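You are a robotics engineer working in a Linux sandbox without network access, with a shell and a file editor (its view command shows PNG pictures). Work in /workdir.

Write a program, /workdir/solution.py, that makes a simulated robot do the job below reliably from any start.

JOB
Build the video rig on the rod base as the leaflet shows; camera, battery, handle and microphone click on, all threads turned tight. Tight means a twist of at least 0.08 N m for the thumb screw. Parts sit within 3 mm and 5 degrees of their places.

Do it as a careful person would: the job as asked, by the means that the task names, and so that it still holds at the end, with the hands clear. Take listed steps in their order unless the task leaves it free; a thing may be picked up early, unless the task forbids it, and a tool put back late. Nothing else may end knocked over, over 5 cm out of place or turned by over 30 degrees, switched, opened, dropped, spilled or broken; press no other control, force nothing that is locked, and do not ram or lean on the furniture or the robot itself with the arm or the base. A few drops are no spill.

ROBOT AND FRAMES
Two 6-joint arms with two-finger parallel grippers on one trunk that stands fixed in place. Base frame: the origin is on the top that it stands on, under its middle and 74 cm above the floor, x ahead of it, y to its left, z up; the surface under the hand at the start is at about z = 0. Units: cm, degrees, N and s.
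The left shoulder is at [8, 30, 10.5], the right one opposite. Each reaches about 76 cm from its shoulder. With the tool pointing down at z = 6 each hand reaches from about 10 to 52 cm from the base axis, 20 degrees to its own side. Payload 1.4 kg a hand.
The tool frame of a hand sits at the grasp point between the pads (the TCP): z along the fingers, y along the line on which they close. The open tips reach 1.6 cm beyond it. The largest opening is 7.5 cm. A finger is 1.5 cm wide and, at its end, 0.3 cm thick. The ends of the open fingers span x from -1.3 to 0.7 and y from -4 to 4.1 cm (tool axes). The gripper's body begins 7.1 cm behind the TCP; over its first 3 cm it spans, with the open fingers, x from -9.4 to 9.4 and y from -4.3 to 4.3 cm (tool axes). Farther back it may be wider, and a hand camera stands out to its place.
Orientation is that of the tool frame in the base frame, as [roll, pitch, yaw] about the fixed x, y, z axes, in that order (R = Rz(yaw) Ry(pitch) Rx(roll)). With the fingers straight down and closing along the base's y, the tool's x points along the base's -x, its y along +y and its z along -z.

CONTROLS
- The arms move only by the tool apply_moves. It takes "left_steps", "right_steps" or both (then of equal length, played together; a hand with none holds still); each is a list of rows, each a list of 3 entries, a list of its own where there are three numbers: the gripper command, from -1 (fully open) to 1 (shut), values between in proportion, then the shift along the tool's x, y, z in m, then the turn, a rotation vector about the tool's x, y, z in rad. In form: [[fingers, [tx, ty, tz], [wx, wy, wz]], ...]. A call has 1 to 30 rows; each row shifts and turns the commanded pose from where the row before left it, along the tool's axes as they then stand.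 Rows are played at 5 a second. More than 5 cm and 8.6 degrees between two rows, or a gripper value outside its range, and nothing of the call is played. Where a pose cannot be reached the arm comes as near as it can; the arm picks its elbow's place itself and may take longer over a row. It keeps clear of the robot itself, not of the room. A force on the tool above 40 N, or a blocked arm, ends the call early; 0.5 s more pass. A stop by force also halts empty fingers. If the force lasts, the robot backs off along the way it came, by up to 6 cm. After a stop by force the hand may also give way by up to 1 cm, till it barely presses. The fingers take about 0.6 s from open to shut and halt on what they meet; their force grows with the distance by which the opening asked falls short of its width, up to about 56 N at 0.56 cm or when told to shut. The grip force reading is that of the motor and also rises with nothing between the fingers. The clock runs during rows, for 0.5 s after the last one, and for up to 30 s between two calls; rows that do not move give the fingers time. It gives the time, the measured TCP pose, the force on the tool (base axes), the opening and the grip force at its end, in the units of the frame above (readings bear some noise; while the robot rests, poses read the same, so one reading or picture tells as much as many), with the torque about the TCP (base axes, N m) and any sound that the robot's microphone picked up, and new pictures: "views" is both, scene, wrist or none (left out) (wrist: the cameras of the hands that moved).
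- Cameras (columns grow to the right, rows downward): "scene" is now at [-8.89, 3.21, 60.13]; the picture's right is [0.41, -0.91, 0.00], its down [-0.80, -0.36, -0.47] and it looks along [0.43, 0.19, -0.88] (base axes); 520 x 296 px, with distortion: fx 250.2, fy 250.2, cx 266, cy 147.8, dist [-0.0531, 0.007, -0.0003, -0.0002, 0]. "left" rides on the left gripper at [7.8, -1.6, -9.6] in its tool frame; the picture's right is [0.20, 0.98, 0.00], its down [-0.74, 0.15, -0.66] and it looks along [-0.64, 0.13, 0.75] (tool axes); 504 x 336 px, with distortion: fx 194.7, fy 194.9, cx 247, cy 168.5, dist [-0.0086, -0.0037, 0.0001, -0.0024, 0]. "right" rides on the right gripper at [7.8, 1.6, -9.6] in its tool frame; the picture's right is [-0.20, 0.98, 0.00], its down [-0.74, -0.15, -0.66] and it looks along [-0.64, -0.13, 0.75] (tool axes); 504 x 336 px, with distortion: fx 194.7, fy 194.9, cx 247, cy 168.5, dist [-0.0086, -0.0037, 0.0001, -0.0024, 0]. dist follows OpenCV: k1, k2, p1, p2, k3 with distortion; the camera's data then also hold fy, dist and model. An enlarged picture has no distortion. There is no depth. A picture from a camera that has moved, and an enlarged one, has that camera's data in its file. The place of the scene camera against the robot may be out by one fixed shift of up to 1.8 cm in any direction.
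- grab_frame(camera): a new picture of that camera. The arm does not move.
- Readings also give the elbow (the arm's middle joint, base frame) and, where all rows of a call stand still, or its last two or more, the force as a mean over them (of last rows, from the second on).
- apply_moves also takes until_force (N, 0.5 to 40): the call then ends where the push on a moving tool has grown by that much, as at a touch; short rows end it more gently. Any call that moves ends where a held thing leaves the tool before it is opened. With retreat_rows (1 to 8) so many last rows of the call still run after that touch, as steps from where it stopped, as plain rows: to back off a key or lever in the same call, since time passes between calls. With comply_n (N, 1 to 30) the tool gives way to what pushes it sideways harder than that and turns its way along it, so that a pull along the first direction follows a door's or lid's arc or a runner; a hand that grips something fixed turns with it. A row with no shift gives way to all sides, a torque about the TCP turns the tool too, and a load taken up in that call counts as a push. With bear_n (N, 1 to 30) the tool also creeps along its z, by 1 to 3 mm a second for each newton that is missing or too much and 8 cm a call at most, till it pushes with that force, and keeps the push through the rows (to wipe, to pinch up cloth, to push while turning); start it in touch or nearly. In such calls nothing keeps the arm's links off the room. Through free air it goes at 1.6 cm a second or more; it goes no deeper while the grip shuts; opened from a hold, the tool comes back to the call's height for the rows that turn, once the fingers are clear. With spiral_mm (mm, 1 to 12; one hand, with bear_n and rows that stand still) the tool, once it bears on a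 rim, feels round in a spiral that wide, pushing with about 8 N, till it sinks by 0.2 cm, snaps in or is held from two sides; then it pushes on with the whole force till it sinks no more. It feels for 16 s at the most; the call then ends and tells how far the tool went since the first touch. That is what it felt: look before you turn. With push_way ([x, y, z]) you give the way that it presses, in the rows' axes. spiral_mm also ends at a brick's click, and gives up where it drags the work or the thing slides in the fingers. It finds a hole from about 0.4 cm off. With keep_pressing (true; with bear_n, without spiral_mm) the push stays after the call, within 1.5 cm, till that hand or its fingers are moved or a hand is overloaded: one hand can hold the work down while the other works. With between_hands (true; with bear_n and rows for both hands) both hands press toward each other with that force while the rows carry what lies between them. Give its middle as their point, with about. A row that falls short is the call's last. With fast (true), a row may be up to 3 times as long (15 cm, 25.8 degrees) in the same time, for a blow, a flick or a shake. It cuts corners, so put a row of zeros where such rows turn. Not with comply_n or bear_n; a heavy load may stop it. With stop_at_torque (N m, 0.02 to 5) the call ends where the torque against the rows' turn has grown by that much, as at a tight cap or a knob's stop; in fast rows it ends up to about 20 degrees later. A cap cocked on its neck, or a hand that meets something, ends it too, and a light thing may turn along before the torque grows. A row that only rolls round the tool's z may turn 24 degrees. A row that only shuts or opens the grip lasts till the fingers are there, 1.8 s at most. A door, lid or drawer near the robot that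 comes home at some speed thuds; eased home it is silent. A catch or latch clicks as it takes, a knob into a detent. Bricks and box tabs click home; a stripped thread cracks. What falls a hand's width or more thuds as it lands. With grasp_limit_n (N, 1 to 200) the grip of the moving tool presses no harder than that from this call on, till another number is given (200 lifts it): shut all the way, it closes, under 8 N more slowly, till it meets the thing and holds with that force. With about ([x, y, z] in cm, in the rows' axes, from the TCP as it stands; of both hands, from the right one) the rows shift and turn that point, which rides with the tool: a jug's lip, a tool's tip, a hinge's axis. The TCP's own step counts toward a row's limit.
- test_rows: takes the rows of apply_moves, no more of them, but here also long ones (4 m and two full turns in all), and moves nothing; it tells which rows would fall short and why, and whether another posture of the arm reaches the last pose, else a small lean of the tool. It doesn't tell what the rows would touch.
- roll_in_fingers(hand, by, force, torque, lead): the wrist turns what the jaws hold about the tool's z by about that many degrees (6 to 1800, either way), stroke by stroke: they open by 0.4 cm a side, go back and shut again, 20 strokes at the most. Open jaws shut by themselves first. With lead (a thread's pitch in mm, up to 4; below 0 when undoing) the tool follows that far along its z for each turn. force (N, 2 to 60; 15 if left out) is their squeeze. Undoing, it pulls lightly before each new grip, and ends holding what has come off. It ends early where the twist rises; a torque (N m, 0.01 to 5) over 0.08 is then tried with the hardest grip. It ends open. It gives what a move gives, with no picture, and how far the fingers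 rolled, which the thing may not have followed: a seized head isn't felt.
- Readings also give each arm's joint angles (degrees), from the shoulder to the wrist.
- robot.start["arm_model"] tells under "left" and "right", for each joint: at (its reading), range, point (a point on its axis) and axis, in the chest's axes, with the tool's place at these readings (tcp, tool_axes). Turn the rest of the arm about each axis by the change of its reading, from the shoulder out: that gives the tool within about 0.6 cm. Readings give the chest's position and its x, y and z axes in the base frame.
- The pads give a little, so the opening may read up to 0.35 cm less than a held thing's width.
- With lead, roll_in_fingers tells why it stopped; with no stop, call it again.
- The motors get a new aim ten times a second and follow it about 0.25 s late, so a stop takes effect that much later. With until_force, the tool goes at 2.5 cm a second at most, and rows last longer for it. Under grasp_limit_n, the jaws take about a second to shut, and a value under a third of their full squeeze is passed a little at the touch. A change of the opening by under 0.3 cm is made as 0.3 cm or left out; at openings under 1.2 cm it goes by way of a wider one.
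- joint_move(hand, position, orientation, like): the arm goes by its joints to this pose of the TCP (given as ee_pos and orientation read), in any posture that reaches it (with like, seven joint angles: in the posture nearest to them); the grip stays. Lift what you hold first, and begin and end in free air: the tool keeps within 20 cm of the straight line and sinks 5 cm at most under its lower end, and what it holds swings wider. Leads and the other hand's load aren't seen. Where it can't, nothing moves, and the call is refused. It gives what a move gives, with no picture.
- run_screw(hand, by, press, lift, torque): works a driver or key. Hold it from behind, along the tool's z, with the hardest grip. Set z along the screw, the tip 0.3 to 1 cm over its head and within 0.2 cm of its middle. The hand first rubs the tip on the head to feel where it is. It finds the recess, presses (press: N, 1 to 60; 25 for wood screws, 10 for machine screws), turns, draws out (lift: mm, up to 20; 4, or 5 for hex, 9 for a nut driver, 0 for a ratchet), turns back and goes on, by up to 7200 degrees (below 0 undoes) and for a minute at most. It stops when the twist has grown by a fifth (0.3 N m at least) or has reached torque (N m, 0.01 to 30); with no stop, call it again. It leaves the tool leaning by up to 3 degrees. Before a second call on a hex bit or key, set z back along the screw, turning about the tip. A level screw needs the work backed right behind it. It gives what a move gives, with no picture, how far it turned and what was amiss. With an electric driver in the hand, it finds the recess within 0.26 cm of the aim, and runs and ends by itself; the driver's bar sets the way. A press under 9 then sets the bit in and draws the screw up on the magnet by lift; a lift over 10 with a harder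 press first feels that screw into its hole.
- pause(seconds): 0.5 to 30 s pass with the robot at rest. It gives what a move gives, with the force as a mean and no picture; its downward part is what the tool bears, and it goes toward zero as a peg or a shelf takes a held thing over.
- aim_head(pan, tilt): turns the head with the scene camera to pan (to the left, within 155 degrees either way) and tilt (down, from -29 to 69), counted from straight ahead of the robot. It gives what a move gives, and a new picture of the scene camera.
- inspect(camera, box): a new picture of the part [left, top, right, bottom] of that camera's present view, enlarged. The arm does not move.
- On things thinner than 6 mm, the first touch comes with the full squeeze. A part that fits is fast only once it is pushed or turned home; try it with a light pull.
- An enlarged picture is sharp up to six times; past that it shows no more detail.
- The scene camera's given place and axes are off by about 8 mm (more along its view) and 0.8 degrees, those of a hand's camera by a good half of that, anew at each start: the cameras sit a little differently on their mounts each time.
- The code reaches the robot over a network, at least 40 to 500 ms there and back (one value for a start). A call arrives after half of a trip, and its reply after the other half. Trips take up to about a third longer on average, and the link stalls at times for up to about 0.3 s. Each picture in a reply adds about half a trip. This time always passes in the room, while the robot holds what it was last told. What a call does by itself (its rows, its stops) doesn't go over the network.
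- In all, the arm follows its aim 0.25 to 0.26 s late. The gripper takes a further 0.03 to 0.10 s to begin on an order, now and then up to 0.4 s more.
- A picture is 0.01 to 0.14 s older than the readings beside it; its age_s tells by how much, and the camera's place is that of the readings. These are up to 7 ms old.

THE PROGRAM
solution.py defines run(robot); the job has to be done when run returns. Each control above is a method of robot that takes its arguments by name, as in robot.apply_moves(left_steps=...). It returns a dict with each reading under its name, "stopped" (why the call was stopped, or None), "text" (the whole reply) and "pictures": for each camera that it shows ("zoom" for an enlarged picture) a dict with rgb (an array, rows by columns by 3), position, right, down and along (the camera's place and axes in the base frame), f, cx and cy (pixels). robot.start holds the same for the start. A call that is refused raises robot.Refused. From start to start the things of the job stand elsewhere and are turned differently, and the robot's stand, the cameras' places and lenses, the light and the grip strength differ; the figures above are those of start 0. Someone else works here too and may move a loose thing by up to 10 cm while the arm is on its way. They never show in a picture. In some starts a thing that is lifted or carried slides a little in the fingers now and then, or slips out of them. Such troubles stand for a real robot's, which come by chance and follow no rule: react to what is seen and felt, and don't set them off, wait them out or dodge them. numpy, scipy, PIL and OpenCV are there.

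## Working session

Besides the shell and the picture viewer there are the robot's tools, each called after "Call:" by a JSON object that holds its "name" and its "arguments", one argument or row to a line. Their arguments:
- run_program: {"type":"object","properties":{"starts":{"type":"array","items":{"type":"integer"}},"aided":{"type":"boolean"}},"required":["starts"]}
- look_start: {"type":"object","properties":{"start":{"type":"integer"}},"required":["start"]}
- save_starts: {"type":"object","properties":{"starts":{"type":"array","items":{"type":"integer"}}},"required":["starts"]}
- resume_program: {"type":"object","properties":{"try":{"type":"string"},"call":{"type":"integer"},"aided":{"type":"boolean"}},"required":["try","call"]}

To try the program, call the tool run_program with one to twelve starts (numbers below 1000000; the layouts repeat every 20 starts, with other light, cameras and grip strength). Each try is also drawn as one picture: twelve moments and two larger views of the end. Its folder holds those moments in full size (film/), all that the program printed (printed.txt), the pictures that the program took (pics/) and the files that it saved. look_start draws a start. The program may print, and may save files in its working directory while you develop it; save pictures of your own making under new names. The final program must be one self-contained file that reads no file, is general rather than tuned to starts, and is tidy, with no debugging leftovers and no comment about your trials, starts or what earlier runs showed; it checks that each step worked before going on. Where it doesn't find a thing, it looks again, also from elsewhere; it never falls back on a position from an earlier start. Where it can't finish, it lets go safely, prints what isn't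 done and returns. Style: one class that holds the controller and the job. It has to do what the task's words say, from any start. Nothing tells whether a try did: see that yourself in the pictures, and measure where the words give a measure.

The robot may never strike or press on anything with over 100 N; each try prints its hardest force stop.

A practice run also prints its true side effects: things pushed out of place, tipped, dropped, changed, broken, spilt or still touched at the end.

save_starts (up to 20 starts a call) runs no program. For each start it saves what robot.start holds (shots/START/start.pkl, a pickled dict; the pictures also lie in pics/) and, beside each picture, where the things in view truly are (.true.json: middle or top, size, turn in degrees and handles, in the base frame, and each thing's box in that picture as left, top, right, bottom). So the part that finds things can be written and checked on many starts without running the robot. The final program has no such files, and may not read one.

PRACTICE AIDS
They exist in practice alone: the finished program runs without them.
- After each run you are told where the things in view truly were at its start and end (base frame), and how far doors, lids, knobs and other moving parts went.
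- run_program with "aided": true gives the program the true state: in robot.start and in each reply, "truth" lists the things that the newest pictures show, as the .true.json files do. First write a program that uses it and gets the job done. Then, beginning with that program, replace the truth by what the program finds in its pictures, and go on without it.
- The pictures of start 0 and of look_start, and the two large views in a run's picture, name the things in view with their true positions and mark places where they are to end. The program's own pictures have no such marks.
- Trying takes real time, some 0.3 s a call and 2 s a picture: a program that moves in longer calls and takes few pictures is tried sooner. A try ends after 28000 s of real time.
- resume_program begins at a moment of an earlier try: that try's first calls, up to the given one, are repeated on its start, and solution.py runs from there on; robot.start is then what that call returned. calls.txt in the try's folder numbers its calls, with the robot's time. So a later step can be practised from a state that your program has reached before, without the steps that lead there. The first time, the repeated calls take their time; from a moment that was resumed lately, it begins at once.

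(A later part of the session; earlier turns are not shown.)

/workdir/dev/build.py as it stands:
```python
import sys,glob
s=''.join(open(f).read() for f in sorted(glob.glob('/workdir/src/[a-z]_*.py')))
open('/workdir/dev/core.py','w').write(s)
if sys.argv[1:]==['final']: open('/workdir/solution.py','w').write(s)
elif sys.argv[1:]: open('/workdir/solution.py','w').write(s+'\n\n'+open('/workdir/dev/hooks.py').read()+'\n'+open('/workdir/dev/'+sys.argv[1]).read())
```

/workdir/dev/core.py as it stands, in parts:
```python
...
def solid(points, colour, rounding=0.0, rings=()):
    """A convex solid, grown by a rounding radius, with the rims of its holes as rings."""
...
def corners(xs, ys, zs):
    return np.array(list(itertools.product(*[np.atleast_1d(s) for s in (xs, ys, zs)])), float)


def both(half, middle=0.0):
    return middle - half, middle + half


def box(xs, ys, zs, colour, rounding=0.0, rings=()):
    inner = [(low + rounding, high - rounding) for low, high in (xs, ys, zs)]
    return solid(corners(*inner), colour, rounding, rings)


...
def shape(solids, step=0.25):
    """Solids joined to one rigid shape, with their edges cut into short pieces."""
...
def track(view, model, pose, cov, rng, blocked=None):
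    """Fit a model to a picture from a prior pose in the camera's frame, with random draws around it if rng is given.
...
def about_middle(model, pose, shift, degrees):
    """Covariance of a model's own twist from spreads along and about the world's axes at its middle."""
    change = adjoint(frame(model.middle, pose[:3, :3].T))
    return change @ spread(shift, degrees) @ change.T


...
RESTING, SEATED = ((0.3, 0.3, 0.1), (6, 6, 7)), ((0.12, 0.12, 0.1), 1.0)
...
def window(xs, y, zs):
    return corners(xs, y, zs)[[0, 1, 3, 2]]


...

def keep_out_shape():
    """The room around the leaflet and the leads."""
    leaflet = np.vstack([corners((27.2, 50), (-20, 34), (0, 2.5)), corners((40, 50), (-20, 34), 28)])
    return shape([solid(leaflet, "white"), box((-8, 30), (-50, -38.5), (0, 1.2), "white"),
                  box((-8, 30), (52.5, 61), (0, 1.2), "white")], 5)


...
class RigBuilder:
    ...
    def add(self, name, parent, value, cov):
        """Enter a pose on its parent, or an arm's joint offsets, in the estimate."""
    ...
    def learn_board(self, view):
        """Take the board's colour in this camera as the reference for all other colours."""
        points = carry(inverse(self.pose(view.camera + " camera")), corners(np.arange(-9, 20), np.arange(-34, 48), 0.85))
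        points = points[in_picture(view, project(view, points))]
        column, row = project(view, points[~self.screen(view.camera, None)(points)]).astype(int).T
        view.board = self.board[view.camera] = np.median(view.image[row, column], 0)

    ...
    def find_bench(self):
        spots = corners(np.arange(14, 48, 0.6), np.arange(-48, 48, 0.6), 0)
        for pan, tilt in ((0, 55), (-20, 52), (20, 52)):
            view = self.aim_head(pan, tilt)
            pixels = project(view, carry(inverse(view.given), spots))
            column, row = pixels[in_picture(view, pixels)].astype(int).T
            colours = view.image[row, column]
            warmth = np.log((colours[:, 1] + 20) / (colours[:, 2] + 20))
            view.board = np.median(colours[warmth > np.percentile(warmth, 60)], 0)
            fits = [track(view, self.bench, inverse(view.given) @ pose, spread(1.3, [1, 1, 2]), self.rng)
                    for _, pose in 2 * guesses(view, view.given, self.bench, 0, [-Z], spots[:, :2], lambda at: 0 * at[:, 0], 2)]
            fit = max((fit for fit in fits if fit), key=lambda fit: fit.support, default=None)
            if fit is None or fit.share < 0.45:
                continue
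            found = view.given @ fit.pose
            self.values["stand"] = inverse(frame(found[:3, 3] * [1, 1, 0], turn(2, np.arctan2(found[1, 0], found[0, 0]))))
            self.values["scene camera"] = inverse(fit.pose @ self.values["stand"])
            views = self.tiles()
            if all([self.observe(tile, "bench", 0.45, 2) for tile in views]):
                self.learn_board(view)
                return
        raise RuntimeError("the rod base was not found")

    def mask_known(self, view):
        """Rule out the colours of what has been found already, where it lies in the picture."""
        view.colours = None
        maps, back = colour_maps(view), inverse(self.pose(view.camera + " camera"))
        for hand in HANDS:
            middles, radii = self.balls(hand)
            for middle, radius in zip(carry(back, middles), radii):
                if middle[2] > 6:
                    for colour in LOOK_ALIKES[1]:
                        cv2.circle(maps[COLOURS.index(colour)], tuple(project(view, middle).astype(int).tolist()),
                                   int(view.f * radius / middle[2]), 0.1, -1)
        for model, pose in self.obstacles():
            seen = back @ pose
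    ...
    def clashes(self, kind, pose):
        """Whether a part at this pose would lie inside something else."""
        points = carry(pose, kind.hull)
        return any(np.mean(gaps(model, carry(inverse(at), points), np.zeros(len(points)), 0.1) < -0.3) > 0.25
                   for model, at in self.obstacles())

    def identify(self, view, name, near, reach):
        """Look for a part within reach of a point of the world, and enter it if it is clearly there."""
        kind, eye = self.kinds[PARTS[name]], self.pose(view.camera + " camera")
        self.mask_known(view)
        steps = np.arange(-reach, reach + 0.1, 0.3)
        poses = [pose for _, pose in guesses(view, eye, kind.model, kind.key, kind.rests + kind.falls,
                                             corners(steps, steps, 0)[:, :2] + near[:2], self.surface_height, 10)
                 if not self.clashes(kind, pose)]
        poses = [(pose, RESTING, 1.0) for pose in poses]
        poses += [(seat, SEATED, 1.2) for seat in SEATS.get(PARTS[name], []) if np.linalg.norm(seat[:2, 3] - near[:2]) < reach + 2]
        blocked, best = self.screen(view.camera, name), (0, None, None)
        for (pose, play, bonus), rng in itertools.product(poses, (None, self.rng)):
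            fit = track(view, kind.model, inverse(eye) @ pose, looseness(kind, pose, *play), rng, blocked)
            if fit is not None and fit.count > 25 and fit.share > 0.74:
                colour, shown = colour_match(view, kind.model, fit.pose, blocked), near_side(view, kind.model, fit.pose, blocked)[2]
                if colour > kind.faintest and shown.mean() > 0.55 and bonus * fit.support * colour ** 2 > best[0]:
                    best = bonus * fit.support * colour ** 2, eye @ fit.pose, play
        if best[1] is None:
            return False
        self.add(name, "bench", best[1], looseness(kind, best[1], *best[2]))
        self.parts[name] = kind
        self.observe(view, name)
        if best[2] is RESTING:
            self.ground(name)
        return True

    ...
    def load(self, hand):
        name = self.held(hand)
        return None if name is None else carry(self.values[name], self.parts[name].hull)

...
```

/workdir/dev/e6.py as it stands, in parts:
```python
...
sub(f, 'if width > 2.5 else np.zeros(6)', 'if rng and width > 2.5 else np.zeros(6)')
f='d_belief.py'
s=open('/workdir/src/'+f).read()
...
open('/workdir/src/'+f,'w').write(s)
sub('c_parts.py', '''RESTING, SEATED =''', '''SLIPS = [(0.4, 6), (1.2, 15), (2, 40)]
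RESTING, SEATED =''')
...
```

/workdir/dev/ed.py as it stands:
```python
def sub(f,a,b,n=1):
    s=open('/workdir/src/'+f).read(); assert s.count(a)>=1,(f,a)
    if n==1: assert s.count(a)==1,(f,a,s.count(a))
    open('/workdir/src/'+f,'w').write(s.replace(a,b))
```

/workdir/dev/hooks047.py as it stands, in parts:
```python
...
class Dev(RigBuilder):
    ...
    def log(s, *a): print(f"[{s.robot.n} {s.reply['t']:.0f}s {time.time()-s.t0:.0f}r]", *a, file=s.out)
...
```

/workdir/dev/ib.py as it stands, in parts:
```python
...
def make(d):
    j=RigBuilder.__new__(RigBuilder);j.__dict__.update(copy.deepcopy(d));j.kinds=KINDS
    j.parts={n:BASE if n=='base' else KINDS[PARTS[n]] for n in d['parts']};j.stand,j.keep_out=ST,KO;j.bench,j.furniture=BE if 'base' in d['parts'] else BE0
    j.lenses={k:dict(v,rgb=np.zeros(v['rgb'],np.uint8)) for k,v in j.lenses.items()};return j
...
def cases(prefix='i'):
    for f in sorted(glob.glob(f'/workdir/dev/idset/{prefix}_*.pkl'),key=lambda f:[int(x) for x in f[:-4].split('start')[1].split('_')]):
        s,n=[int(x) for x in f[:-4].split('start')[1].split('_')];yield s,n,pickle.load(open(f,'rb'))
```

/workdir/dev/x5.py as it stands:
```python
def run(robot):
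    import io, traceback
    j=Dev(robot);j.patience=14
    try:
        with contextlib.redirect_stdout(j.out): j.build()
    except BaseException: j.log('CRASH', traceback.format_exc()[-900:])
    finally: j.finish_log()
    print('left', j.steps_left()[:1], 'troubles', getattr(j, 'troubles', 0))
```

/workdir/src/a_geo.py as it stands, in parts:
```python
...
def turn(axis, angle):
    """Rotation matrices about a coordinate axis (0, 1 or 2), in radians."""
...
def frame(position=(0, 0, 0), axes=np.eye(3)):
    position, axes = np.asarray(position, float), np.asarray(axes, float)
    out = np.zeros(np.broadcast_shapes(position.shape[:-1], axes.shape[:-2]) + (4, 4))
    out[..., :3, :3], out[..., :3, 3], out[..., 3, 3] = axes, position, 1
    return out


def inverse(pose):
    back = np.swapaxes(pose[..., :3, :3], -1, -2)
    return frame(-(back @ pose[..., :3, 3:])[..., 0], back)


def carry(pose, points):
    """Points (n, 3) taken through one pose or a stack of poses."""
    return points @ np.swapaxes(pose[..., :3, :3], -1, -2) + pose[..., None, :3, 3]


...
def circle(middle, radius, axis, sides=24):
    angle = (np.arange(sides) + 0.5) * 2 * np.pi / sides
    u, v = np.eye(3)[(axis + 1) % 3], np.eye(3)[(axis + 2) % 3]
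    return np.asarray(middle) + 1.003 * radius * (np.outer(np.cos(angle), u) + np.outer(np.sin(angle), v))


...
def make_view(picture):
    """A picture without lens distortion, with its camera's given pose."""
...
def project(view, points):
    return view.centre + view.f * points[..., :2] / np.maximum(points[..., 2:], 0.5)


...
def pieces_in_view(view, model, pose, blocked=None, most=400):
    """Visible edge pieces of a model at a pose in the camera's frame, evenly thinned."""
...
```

```bash
cd /workdir/dev; grep -n "identify" ../runs/047_start7/log.txt | head -40; python3 - <<'EOF'
import json,glob
for s in range(20):
    out={}
    for f in glob.glob(f'/workdir/shots/{s}/pics/*.true.json'):
        for t in json.load(open(f))['things']:
            if 'centre' in t and 'lead' not in t['name'] and 'plug' not in t['name']:
                x=t['centre'][0]-(25 if s==0 else 30)
                if x>19.5: out[t['name'],tuple(t['centre'])]=(round(x,1),t['tilt'],t['yaw'])
    print(s,[(k[0],v,k[1][2]) for k,v in out.items()])
EOF
```

```text
4:[10 28s 71r] identify green filter [13.  15.2  9.2] True [12.91 15.2   1.06 -0.01  0.01  0.  ]
6:[11 28s 87r] identify orange filter [13.  20.8  9.2] True [12.93 20.8   1.06  0.    0.   -0.  ]
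8:[12 28s 145r] identify camera [-10.  -26.8   3.6] True [-17.35 -25.4    3.33  -1.64  -0.88  -1.69]
10:[13 28s 245r] identify hood [-7.6  32.    7.02] True [-8.51 33.66  0.86 -0.02 -0.01 -2.95]
12:[14 28s 270r] identify battery [ 14.8 -35.2   2.8] True [ 14.88 -38.31   3.    -1.59  -0.06   0.05]
14:[15 28s 303r] identify handle [ 11.6 -24.8   2.1] True [  9.34 -21.9    2.08   0.69   1.42  -0.71]
16:[16 28s 334r] identify lens support [-1.6 22.4  2.1] True [-1.88 22.63  0.81 -0.    0.   -0.4 ]
18:[17 28s 372r] identify microphone [ 10.8  -12.8    3.87] True [ 15.3  -12.42   2.64   1.03  -1.54   0.82]
20:[18 28s 393r] identify rod 1 [-6.8  44.    1.55] True [-6.86 44.03  1.51  0.   -0.   -1.17]
22:[19 28s 422r] identify rod 2 [16.   33.2   1.55] True [16.29 33.41  1.54  0.   -0.   -2.65]
24:[20 28s 436r] identify thumb screw 1 [20.8   3.2   1.88] True [20.12  3.49  1.74  0.25  1.56 -0.26]
26:[21 28s 446r] identify thumb screw 2 [25.2  15.6   1.08] True [25.44 16.39  0.95  1.2   1.2  -1.22]
70:[55 204s 578r] identify rod 1 [-6.8  44.    1.55] True [-6.86 44.03  1.49  0.01 -0.   -1.17]
262:[177 496s 1093r] identify rod 1 [-6.8  44.    1.55] True [-6.92 44.01  1.51 -0.   -0.    1.98]
444:[274 695s 1484r] identify rod 1 [25.6  -2.    0.75] False 
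445:[275 695s 1486r] identify rod 1 [26.8  14.    0.75] False 
446:[276 695s 1487r] identify rod 1 [26.    8.    0.75] False 
448:[277 695s 1489r] identify rod 1 [ 5.6  20.8   1.55] True [ 5.24 19.64  1.67 -0.13  0.02 -0.4 ]
0 [('thumb screw', (20.5, 90, 169.0), 1.7), ('top handle', (19.6, 91, -174.0), 2.1)]
1 [('thumb screw', (20.2, 92, -68.0), 1.8), ('thumb screw', (20.4, 90, -175.0), 1.8)]
2 [('thumb screw', (20.7, 90, -70.0), 1.8), ('block battery', (22.1, 91, 0.0), 2.6)]
3 [('thumb screw', (21.1, 105, -3.0), 1.3)]
4 []
5 []
6 []
7 [('thumb screw', (25.5, 90, -178.0), 0.9), ('thumb screw', (20.1, 92, -100.0), 1.8)]
8 [('block battery', (22.2, 99, 0.0), 2.6)]
9 [('thumb screw', (19.8, 90, 161.0), 1.8), ('block battery', (22.3, 99, 0.0), 2.6)]
10 [('thumb screw', (19.7, 90, -163.0), 1.8), ('rig microphone', (20.7, 59, -87.0), 1.7)]
11 [('rig microphone', (21.6, 59, -77.0), 1.7)]
12 [('block battery', (22.1, 84, 0.0), 2.6)]
13 []
14 [('thumb screw', (20.1, 90, 150.0), 1.8)]
15 [('rig microphone', (20.0, 82, 90.0), 2.0)]
16 [('thumb screw', (20.1, 90, -164.0), 1.8)]
17 [('top handle', (21.1, 90, -90.0), 2.0)]
18 [('thumb screw', (19.8, 90, -109.0), 1.8)]
19 [('thumb screw', (19.9, 91, -86.0), 1.8)]
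```

```bash
cd /workdir/dev; python3 - <<'EOF'
from ib import *
ims=[]
for s,n,(st,v,name,near,reach,ok,pose) in cases():
    if near[0]>24: print(s,n,name,near,v['camera']); ims.append(cv2.resize(v['image'][...,::-1],(520,296)))
ims=ims[:9]+[0*ims[0]]*(9-len(ims[:9]))
cv2.imwrite('/tmp/o.png',np.vstack([np.hstack(ims[k:k+3]) for k in (0,3,6)]))
# rectify
for s,n,(st,vs,names) in cases('s'):
    if s==0:
        j=make(st);eye=j.pose('scene camera');L=json.load(open(f'/workdir/runs/047_start{s}/pics/009_scene.json'))
        L['rgb']=cv2.imread(f'/workdir/runs/047_start{s}/pics/009_scene.png')[...,::-1];L['f']=L.get('f',L.get('fx'));v=make_view(L)
        ys,zs=np.meshgrid(np.arange(23,-23,-.05),np.arange(32,-3,-.05));pts=np.stack([0*ys,ys,zs],-1)
        px=project(v,carry(inverse(eye)@frame((25.55,3.95,.7),turn(1,np.radians(30.2))),pts.reshape(-1,3))).reshape(ys.shape+(2,)).astype(np.float32)
        im=cv2.remap(v.image,px,None,cv2.INTER_CUBIC)[...,::-1].copy()
        for y in range(-20,21,10): im[::6,int((23-y)*20)]=(255,0,0)
        for z in range(0,31,5): im[int((32-z)*20),::6]=(255,0,0)
        cv2.imwrite('/tmp/o2.png',im);break
EOF
```

```text
1 19 rod 2 [26.4  -2.4   0.75] scene
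1 20 rod 2 [26.8  -5.6   0.75] scene
1 61 rod 2 [26.   22.8   0.75] left
1 67 rod 2 [26.4  -2.4   0.75] scene
1 113 rod 2 [26.4  -2.4   0.75] scene
1 191 rod 2 [26.8  -5.6   0.75] scene
1 192 rod 2 [26.4  -0.8   0.75] scene
1 225 rod 2 [26.4  -2.4   0.75] scene
2 19 rod 2 [26.8   8.    0.75] scene
4 19 rod 2 [24.8  30.4   0.75] scene
7 21 thumb screw 2 [25.2  15.6   1.08] scene
8 19 rod 2 [26.8   7.2   0.75] scene
9 19 rod 2 [26.    6.    0.75] scene
10 19 rod 2 [ 26.   -15.2    0.75] scene
10 20 rod 2 [26.8  -0.4   0.75] scene
10 21 rod 2 [26.8  10.    0.75] scene
10 56 rod 2 [ 26.8  -26.4    0.75] right
10 62 rod 2 [26.8  -8.4   0.75] left
10 63 rod 2 [ 27.2  -13.2    0.75] left
10 64 rod 2 [26.    5.6   0.75] left
10 65 rod 2 [26.4  10.8   0.75] left
10 71 rod 2 [ 27.2  -17.6    0.75] right
10 77 rod 2 [ 26.   -15.2    0.75] scene
10 78 rod 2 [26.8  -0.    0.75] scene
10 79 rod 2 [25.6  11.2   0.75] scene
10 133 rod 2 [ 26.   -16.     0.75] scene
10 134 rod 2 [26.8  -0.    0.75] scene
10 135 rod 2 [25.6  11.2   0.75] scene
10 161 rod 2 [ 26.   -16.4    0.75] scene
10 162 rod 2 [26.8  -0.4   0.75] scene
10 163 rod 2 [26.8  10.    0.75] scene
10 181 rod 2 [ 26.   -16.4    0.75] scene
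10 182 rod 2 [26.8  -0.4   0.75] scene
10 183 rod 2 [25.6  11.2   0.75] scene
10 202 rod 2 [ 26.   -16.8    0.75] scene
10 203 rod 2 [26.8  -0.4   0.75] scene
10 204 rod 2 [25.6  11.2   0.75] scene
10 221 rod 2 [ 26.   -16.4    0.75] scene
10 222 rod 2 [26.8  -0.4   0.75] scene
10 223 rod 2 [25.6  11.2   0.75] scene
10 241 rod 2 [ 26.   -16.4    0.75] scene[ WARN:0@3.984] global loadsave.cpp:1063 imwrite_ Unsupported depth image for selected encoder is fallbacked to CV_8U.
```

View /tmp/o.png

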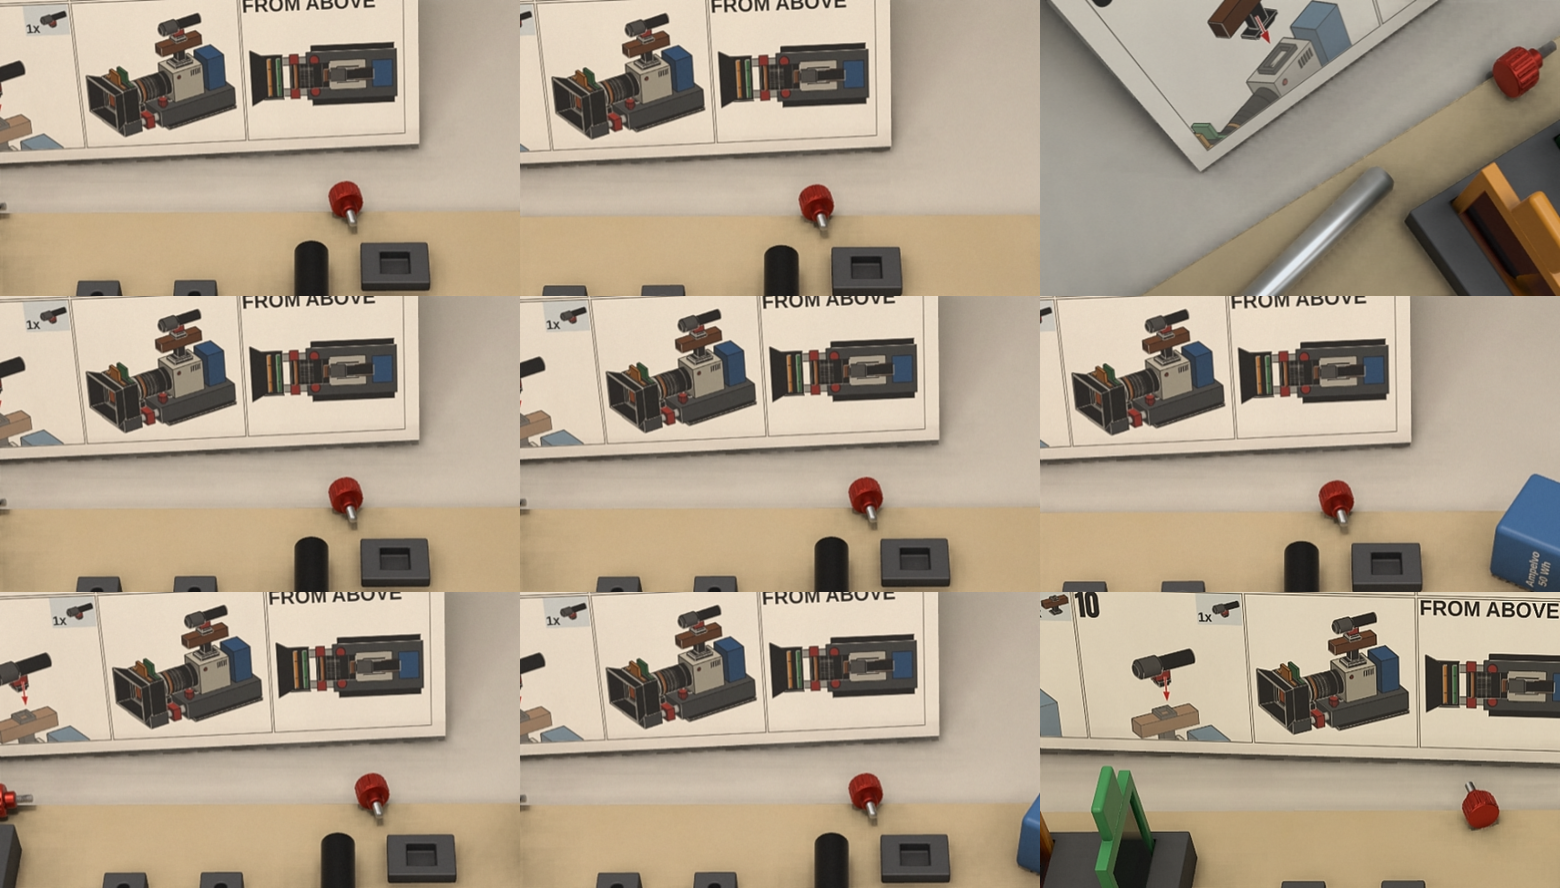

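View /tmp/o2.png

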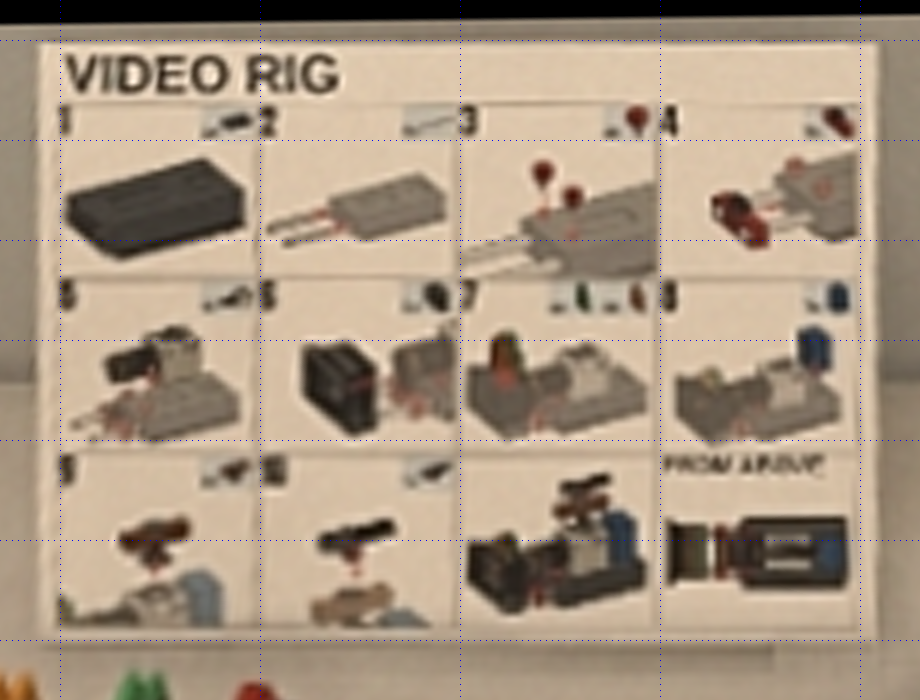

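```bash
cd /workdir/dev; cat ed.py; python3 - <<'EOF'
from ed import sub
sub('c_parts.py','''def keep_out_shape():
    """The room around the leaflet and the leads."""
    leaflet = np.vstack([corners((27.2, 50), (-20, 34), (0, 2.5)), corners((40, 50), (-20, 34), 28)])
    return shape([solid(leaflet, "white"), box((-8, 30), (-50, -38.5), (0, 1.2), "white"),
                  box((-8, 30), (52.5, 61), (0, 1.2), "white")], 5)
''','''def leaflet_shape():
    """The card with the lines between its panels, from the middle of its lower edge."""
    lines = [window(0, both(half), (0.7, 26.8)) for half in (20.1, 10)] + [window(0, both(20.1), (9.4, 18.1))]
    return shape([box((0, 0.05), both(21), (0, 29.7), "white", 0, [(ring, -X) for ring in lines])])


def keep_out_shape(leaflet=None):
    """The room behind the leaflet, or wherever it may stand, and around the leads."""
    card = (corners(23.5, (-28, 40), 0.7) + [[[0, 0, 0]], [[15, 0, 26]]] if leaflet is None
            else carry(leaflet, corners(0, both(21.3), (0, 30)))).reshape(-1, 3)
    return shape([solid(np.vstack([card, card * [1, 1, 0]]), "white"), box((-8, 30), (-50, -38.5), (0, 1.2), "white"),
                  box((-8, 30), (52.5, 61), (0, 1.2), "white")], 5)
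''')
sub('d_belief.py','''                self.learn_board(view)
                return
        raise RuntimeError("the rod base was not found")
''','''                self.learn_board(view)
                return self.find_leaflet([view] + views)
        raise RuntimeError("the rod base was not found")

    def find_leaflet(self, views):
        """See where the leaflet stands behind the board, in a wide picture and then in enlarged ones."""
        model, eye = leaflet_shape(), self.pose("scene camera")
        poses = [frame((25.5, y, 0.7), turn(1, np.radians(30.2))) for y in np.arange(-10, 23, 4)]
        for view, shift, degrees in zip(views, (2, 0.3, 0.3), (3, 0.5, 0.5)):
            cov = about_middle(model, poses[0], (shift, shift, 0.05), (0.05, 0.2, degrees))
            fits = [track(view, model, inverse(eye) @ pose, cov, self.rng) for pose in poses]
            fit = max((fit for fit in fits if fit and fit.share > 0.6), key=lambda fit: fit.support, default=None)
            if fit:
                poses = [eye @ fit.pose]
                self.keep_out = keep_out_shape(poses[0])
''')
sub('d_belief.py','''                if colour > kind.faintest and shown.mean() > 0.55 and bonus * fit.support * colour ** 2 > best[0]:
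                    best = bonus * fit.support * colour ** 2, eye @ fit.pose, play
''','''                score = bonus * fit.support * colour ** 2
                if colour > kind.faintest and shown.mean() > 0.55 and score > best[0] and (
                        play is SEATED or not self.clashes(kind, eye @ fit.pose)):
                    best = score, eye @ fit.pose, play
''')
EOF
python3 build.py x5.py; cat > t47.py <<'EOF'
from ib import *
import core
seen=set();out={};ims=[]
tr=core.track
def spy(*a,**k):
    f=tr(*a,**k);log.append(f);return f
core.track=spy
ko=core.keep_out_shape
def spy2(p=None):
    got.append(p);return ko(p)
core.keep_out_shape=spy2
for s,n,(st,vs,names) in cases('s'):
    if s in seen: continue
    seen.add(s);j=make(st);log=[];got=[]
    f=sorted(glob.glob(f'/workdir/runs/047_start{s}/pics/*scene.json'))[1]
    L=json.load(open(f));L['rgb']=cv2.imread(f[:-4]+'png')[...,::-1];L['f']=L.get('f',L.get('fx'));v=make_view(L)
    j.find_leaflet([v]+[view(x) for x in vs])
    print(s,[(round(f.share,2),int(f.support)) if f else None for f in log],[np.r_[p[:3,3],np.degrees(np.arctan2(p[1,0],p[0,0]))] for p in got[::2]]);out[s]=got[-1] if got else None
pickle.dump(out,open('leaf.pkl','wb'))
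EOF
python3 t47.py
```

```text
def sub(f,a,b,n=1):
    s=open('/workdir/src/'+f).read(); assert s.count(a)>=1,(f,a)
    if n==1: assert s.count(a)==1,(f,a,s.count(a))
    open('/workdir/src/'+f,'w').write(s.replace(a,b))
0 [(0.64, 118), (0.85, 320), (0.85, 320), (0.85, 321), (0.85, 320), (0.85, 319), (0.61, 86), (0.61, 87), (0.61, 87), (1.0, 183), (1.01, 147)] [array([25.71,  4.1 ,  0.71, -0.18]), array([25.45,  4.03,  0.71, -0.13])]
1 [(0.41, -30), (0.62, 70), (0.62, 71), (0.82, 247), (0.8, 239), (0.82, 246), (0.81, 244), (0.81, 243), (0.59, 62), (0.95, 177), (0.96, 191)] [array([25.46,  8.75,  0.72,  2.3 ]), array([25.61,  8.43,  0.72,  3.69])]
2 [(0.43, -30), (0.62, 68), (0.61, 60), (0.83, 231), (0.83, 230), (0.83, 228), (0.83, 230), (0.83, 230), (0.61, 59), (1.01, 181), (0.99, 179)] [array([25.58, 10.94,  0.69, -3.07]), array([25.72, 10.84,  0.67, -2.66])]
4 [(0.41, -40), (0.6, 79), (0.6, 77), (0.6, 77), (0.78, 248), (0.79, 249), (0.79, 248), (0.79, 247), (0.79, 248), (0.98, 205), (0.89, 217)] [array([23.97, 12.79,  0.73, -0.32]), array([23.45, 12.66,  0.69, -0.96])]
5 [(0.47, 17), (0.47, 16), (0.63, 93), (0.6, 87), (0.59, 87), (0.87, 300), (0.87, 300), (0.87, 298), (0.87, 298), (0.99, 212), (0.98, 259)] [array([23.72, 15.64,  0.72, -2.97]), array([23.58, 15.53,  0.69, -2.71])]
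6 [(0.57, 48), (0.75, 199), (0.75, 196), (0.75, 196), (0.75, 196), (0.75, 195), (0.55, 37), (0.55, 41), (0.55, 40), (0.97, 178), (0.9, 114)] [array([25.42,  2.55,  0.7 , -3.25]), array([24.64,  2.37,  0.67, -4.36])]
7 [(0.58, 69), (0.78, 231), (0.78, 231), (0.77, 227), (0.78, 232), (0.78, 230), (0.58, 54), (0.59, 59), (0.42, -29), (0.95, 203), (0.99, 160)] [array([25.91,  1.23,  0.72, -2.66]), array([25.75,  0.99,  0.7 , -1.93])]
8 [(0.64, 81), (0.64, 74), (0.65, 86), (0.84, 230), (0.84, 227), (0.83, 225), (0.83, 225), (0.83, 224), (0.62, 67), (1.02, 164), (1.01, 179)] [array([25.98, 10.13,  0.68, -3.17]), array([25.96, 10.05,  0.66, -2.73])]
9 [(0.39, -38), (0.57, 58), (0.56, 58), (0.76, 229), (0.76, 230), (0.76, 230), (0.76, 230), (0.76, 230), (0.56, 58), (0.92, 197), (0.91, 231)] [array([24.64,  9.19,  0.72,  2.46]), array([24.61,  8.96,  0.69,  3.07])]
10 [(0.73, 172), (0.74, 172), (0.74, 172), (0.75, 171), (0.53, 26), (0.52, 25), (0.52, 23), (0.32, -72), (0.32, -72), (0.98, 214), (0.98, 147)] [array([25.56, -2.92,  0.68, -0.14]), array([25.85, -3.1 ,  0.69,  0.22])]
11 [(0.8, 207), (0.8, 203), (0.8, 205), (0.8, 203), (0.58, 53), (0.58, 52), (0.58, 53), (0.38, -43), (0.34, -70), (0.97, 208), (1.02, 119)] [array([24.72, -4.28,  0.69,  2.21]), array([24.66, -4.25,  0.69,  1.8 ])]
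12 [(0.42, -31), (0.64, 96), (0.84, 264), (0.84, 263), (0.84, 262), (0.84, 261), (0.84, 262), (0.84, 262), (0.61, 75), (0.97, 230), (0.96, 231)] [array([25.86,  9.08,  0.72, -1.02]), array([25.73,  8.94,  0.69, -0.57])]
```

```bash
cd /workdir/dev; cat > t48.py <<'EOF'
from ib import *
P=pickle.load(open('leaf.pkl','rb'));seen=set();ims=[];m=leaflet_shape()
for s,n,(st,vs,names) in cases('s'):
    if s in seen or s not in (1,4,6,7,10,11): continue
    seen.add(s);j=make(st);row=[]
    for v in map(view,vs[::-1]):
        pc=pieces_in_view(v,m,inverse(j.pose('scene camera'))@P[s])
        im=cv2.resize(v.image[...,::-1].astype(np.uint8),None,fx=3,fy=3,interpolation=cv2.INTER_CUBIC)
        for p in pc.pixel: cv2.circle(im,tuple(np.int32(((p+.5)*3-.5)*8)),10,(255,0,0),-1,cv2.LINE_AA,3)
        row.append(im[:240])
    ims.append(np.hstack([row[0][:,780:],row[1][:,:860]]))
cv2.imwrite('/tmp/o.png',np.vstack(ims))
EOF
python3 t48.py
```

```text
(no output)
```

View /tmp/o.png

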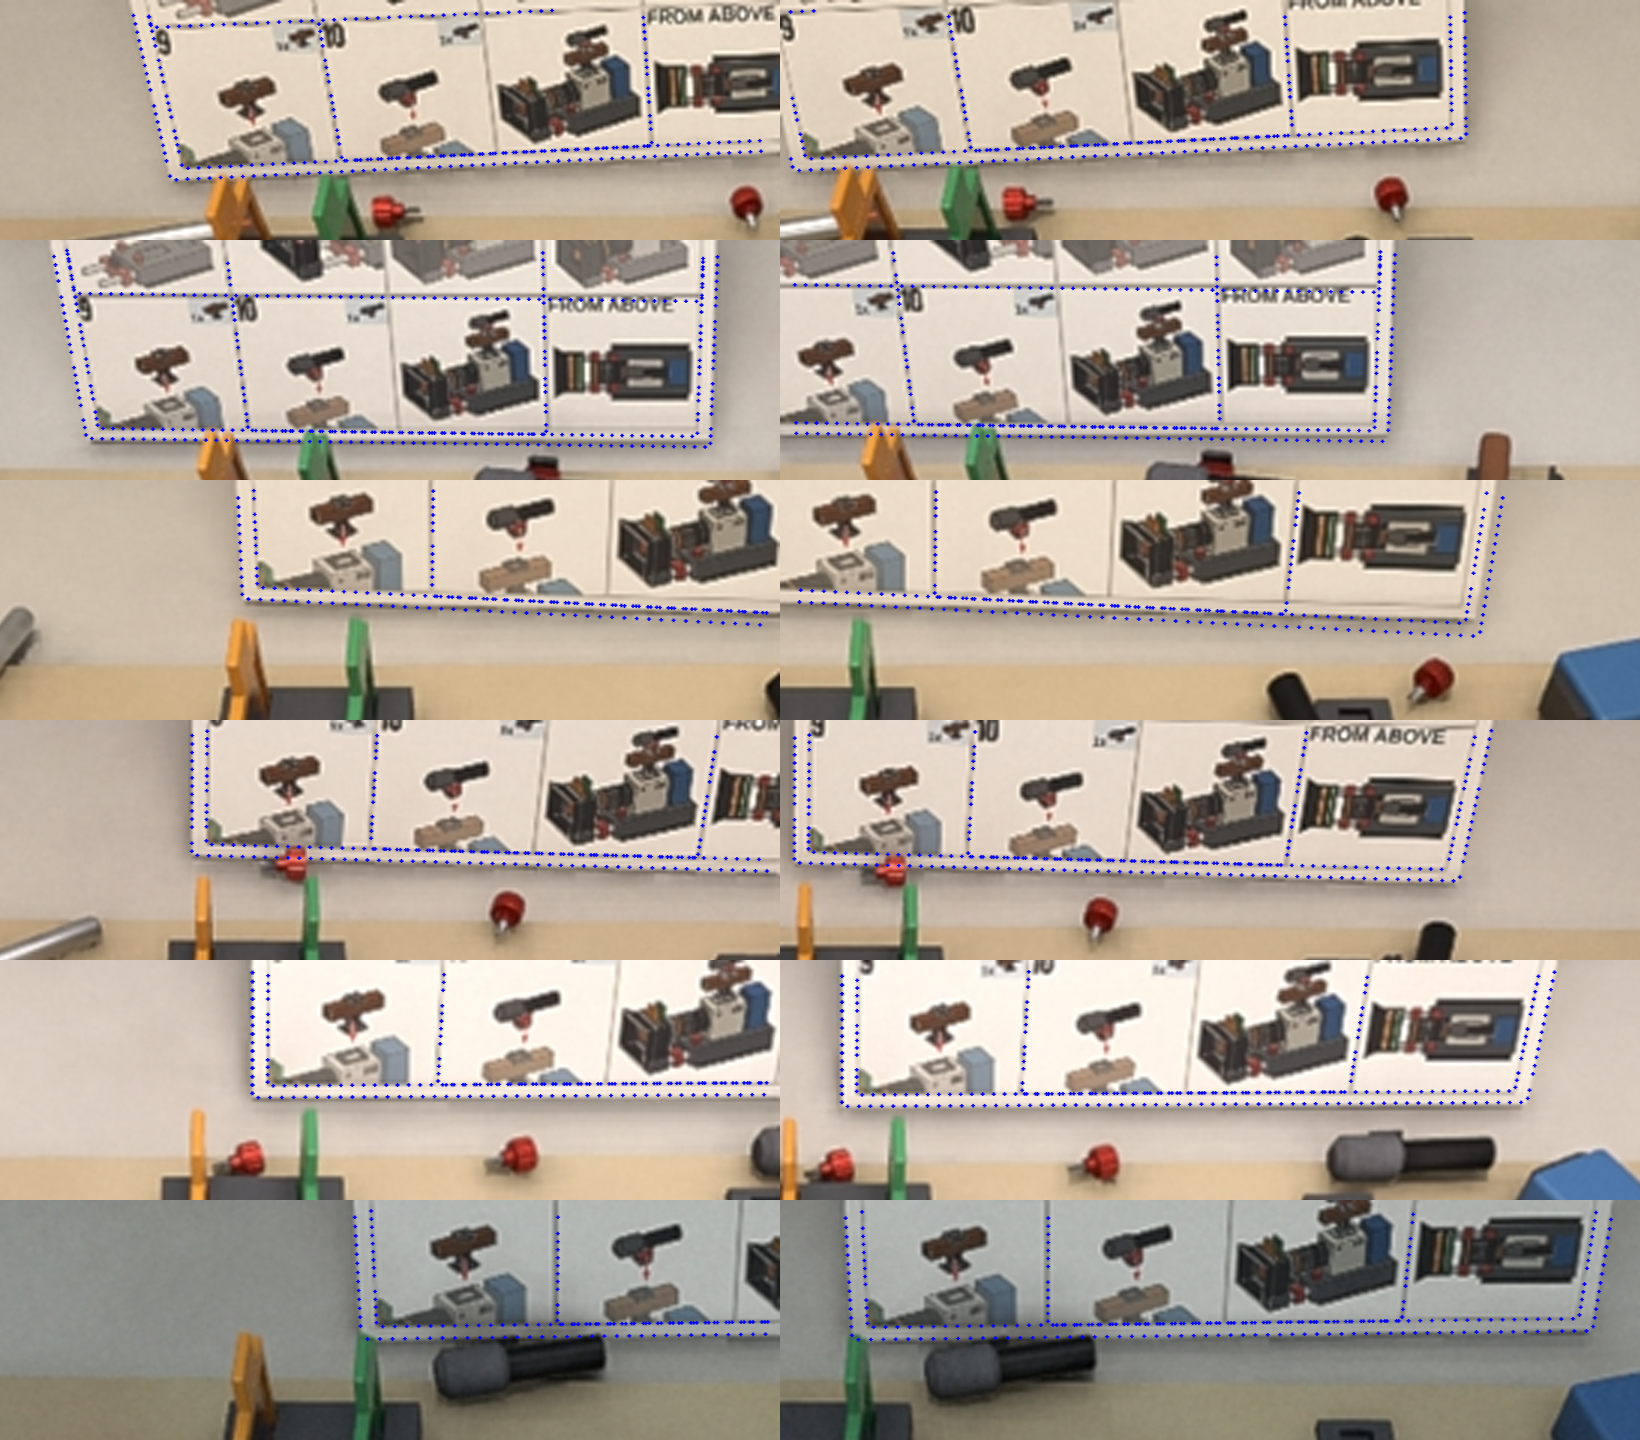

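```bash
cd /workdir/dev; python3 - <<'EOF'
from ed import sub
sub('c_parts.py','''    lines = [window(0, both(half), (0.7, 26.8)) for half in (20.1, 10)] + [window(0, both(20.1), (9.4, 18.1))]
    return shape([box((0, 0.05), both(21), (0, 29.7), "white", 0, [(ring, -X) for ring in lines])])
''','''    lines = [corners(0, y, (1, 26.8)) for y in (-10, 0, 10)] + [corners(0, both(20), z) for z in (9.4, 18.1)]
    return shape([box((0, 0.05), both(21), (0, 29.7), "white", 0, [(line, -X) for line in lines])])
''')
EOF
python3 build.py x5.py; python3 t47.py | cut -c1-30,95-300
```

```text
0 [(0.7, 140), (0.7, 140), (0..69, 132), (0.68, 126), (1.05, 147), (1.05, 118)] [array([25.62,  4.12,  0.72, -0.4 ]), array([25.49,  4.11,  0.7 , -0.21])]
1 [(0.53, 6), (0.69, 82), (0.65, 79), (0.66, 81), (1.01, 160), (0.97, 189)] [array([25.51,  8.31,  0.71,  3.72]), array([25.59,  8.56,  0.69,  3.36])]
2 [(0.52, 33), (0.72, 100), (00.93, 253), (0.71, 99), (1.03, 154), (1.0, 158)] [array([25.61, 10.69,  0.68, -2.47]), array([25.69, 10.81,  0.69, -2.71])]
4 [(0.49, 9), (0.68, 108), (0..88, 274), (0.88, 276), (0.99, 216), (1.0, 258)] [array([23.94, 12.5 ,  0.71,  0.29]), array([23.78, 12.63,  0.73,  0.05])]
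5 [(0.52, 32), (0.52, 31), (0..93, 319), (0.93, 319), (1.01, 226), (1.01, 266)] [array([23.6 , 15.53,  0.72, -2.9 ]), array([23.51, 15.52,  0.72, -2.84])]
6 [(0.64, 70), (0.85, 230), (0.64, 71), (0.46, -16), (1.04, 151), (1.02, 114)] [array([25.38,  2.33,  0.69, -2.65]), array([25.31,  2.26,  0.67, -2.29])]
7 [(0.69, 118), (0.88, 268), (66, 79), (0.49, 0), (1.0, 177), (1.02, 138)] [array([25.77,  0.99,  0.72, -2.03]), array([25.74,  1.02,  0.67, -2.15])]
8 [(0.51, 22), (0.73, 110), (00.69, 80), (0.68, 82), (1.04, 139), (1.02, 146)] [array([25.9 ,  9.95,  0.69, -2.69]), array([25.93, 10.17,  0.66, -2.91])]
9 [(0.49, -4), (0.67, 99), (0.3, 252), (0.61, 70), (0.94, 206), (0.94, 238)] [array([24.69,  9.03,  0.72,  2.75]), array([24.62,  9.  ,  0.67,  2.86])]
10 [(0.76, 198), (0.76, 197), .45, -43), (0.45, -43), (0.99, 180), (1.01, 123)] [array([25.7 , -3.17,  0.7 ,  0.32]), array([25.83, -3.06,  0.64, -0.09])]
11 [(0.88, 246), (0.88, 246), .45, -31), (0.45, -13), (1.02, 176), (1.03, 99)] [array([24.64, -4.33,  0.7 ,  2.17]), array([24.72, -4.13,  0.62,  1.77])]
12 [(0.71, 118), (0.71, 119), 68, 108), (0.68, 102), (0.98, 232), (0.98, 238)] [array([25.86,  8.85,  0.71, -0.47]), array([25.74,  9.  ,  0.68, -0.68])]
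```

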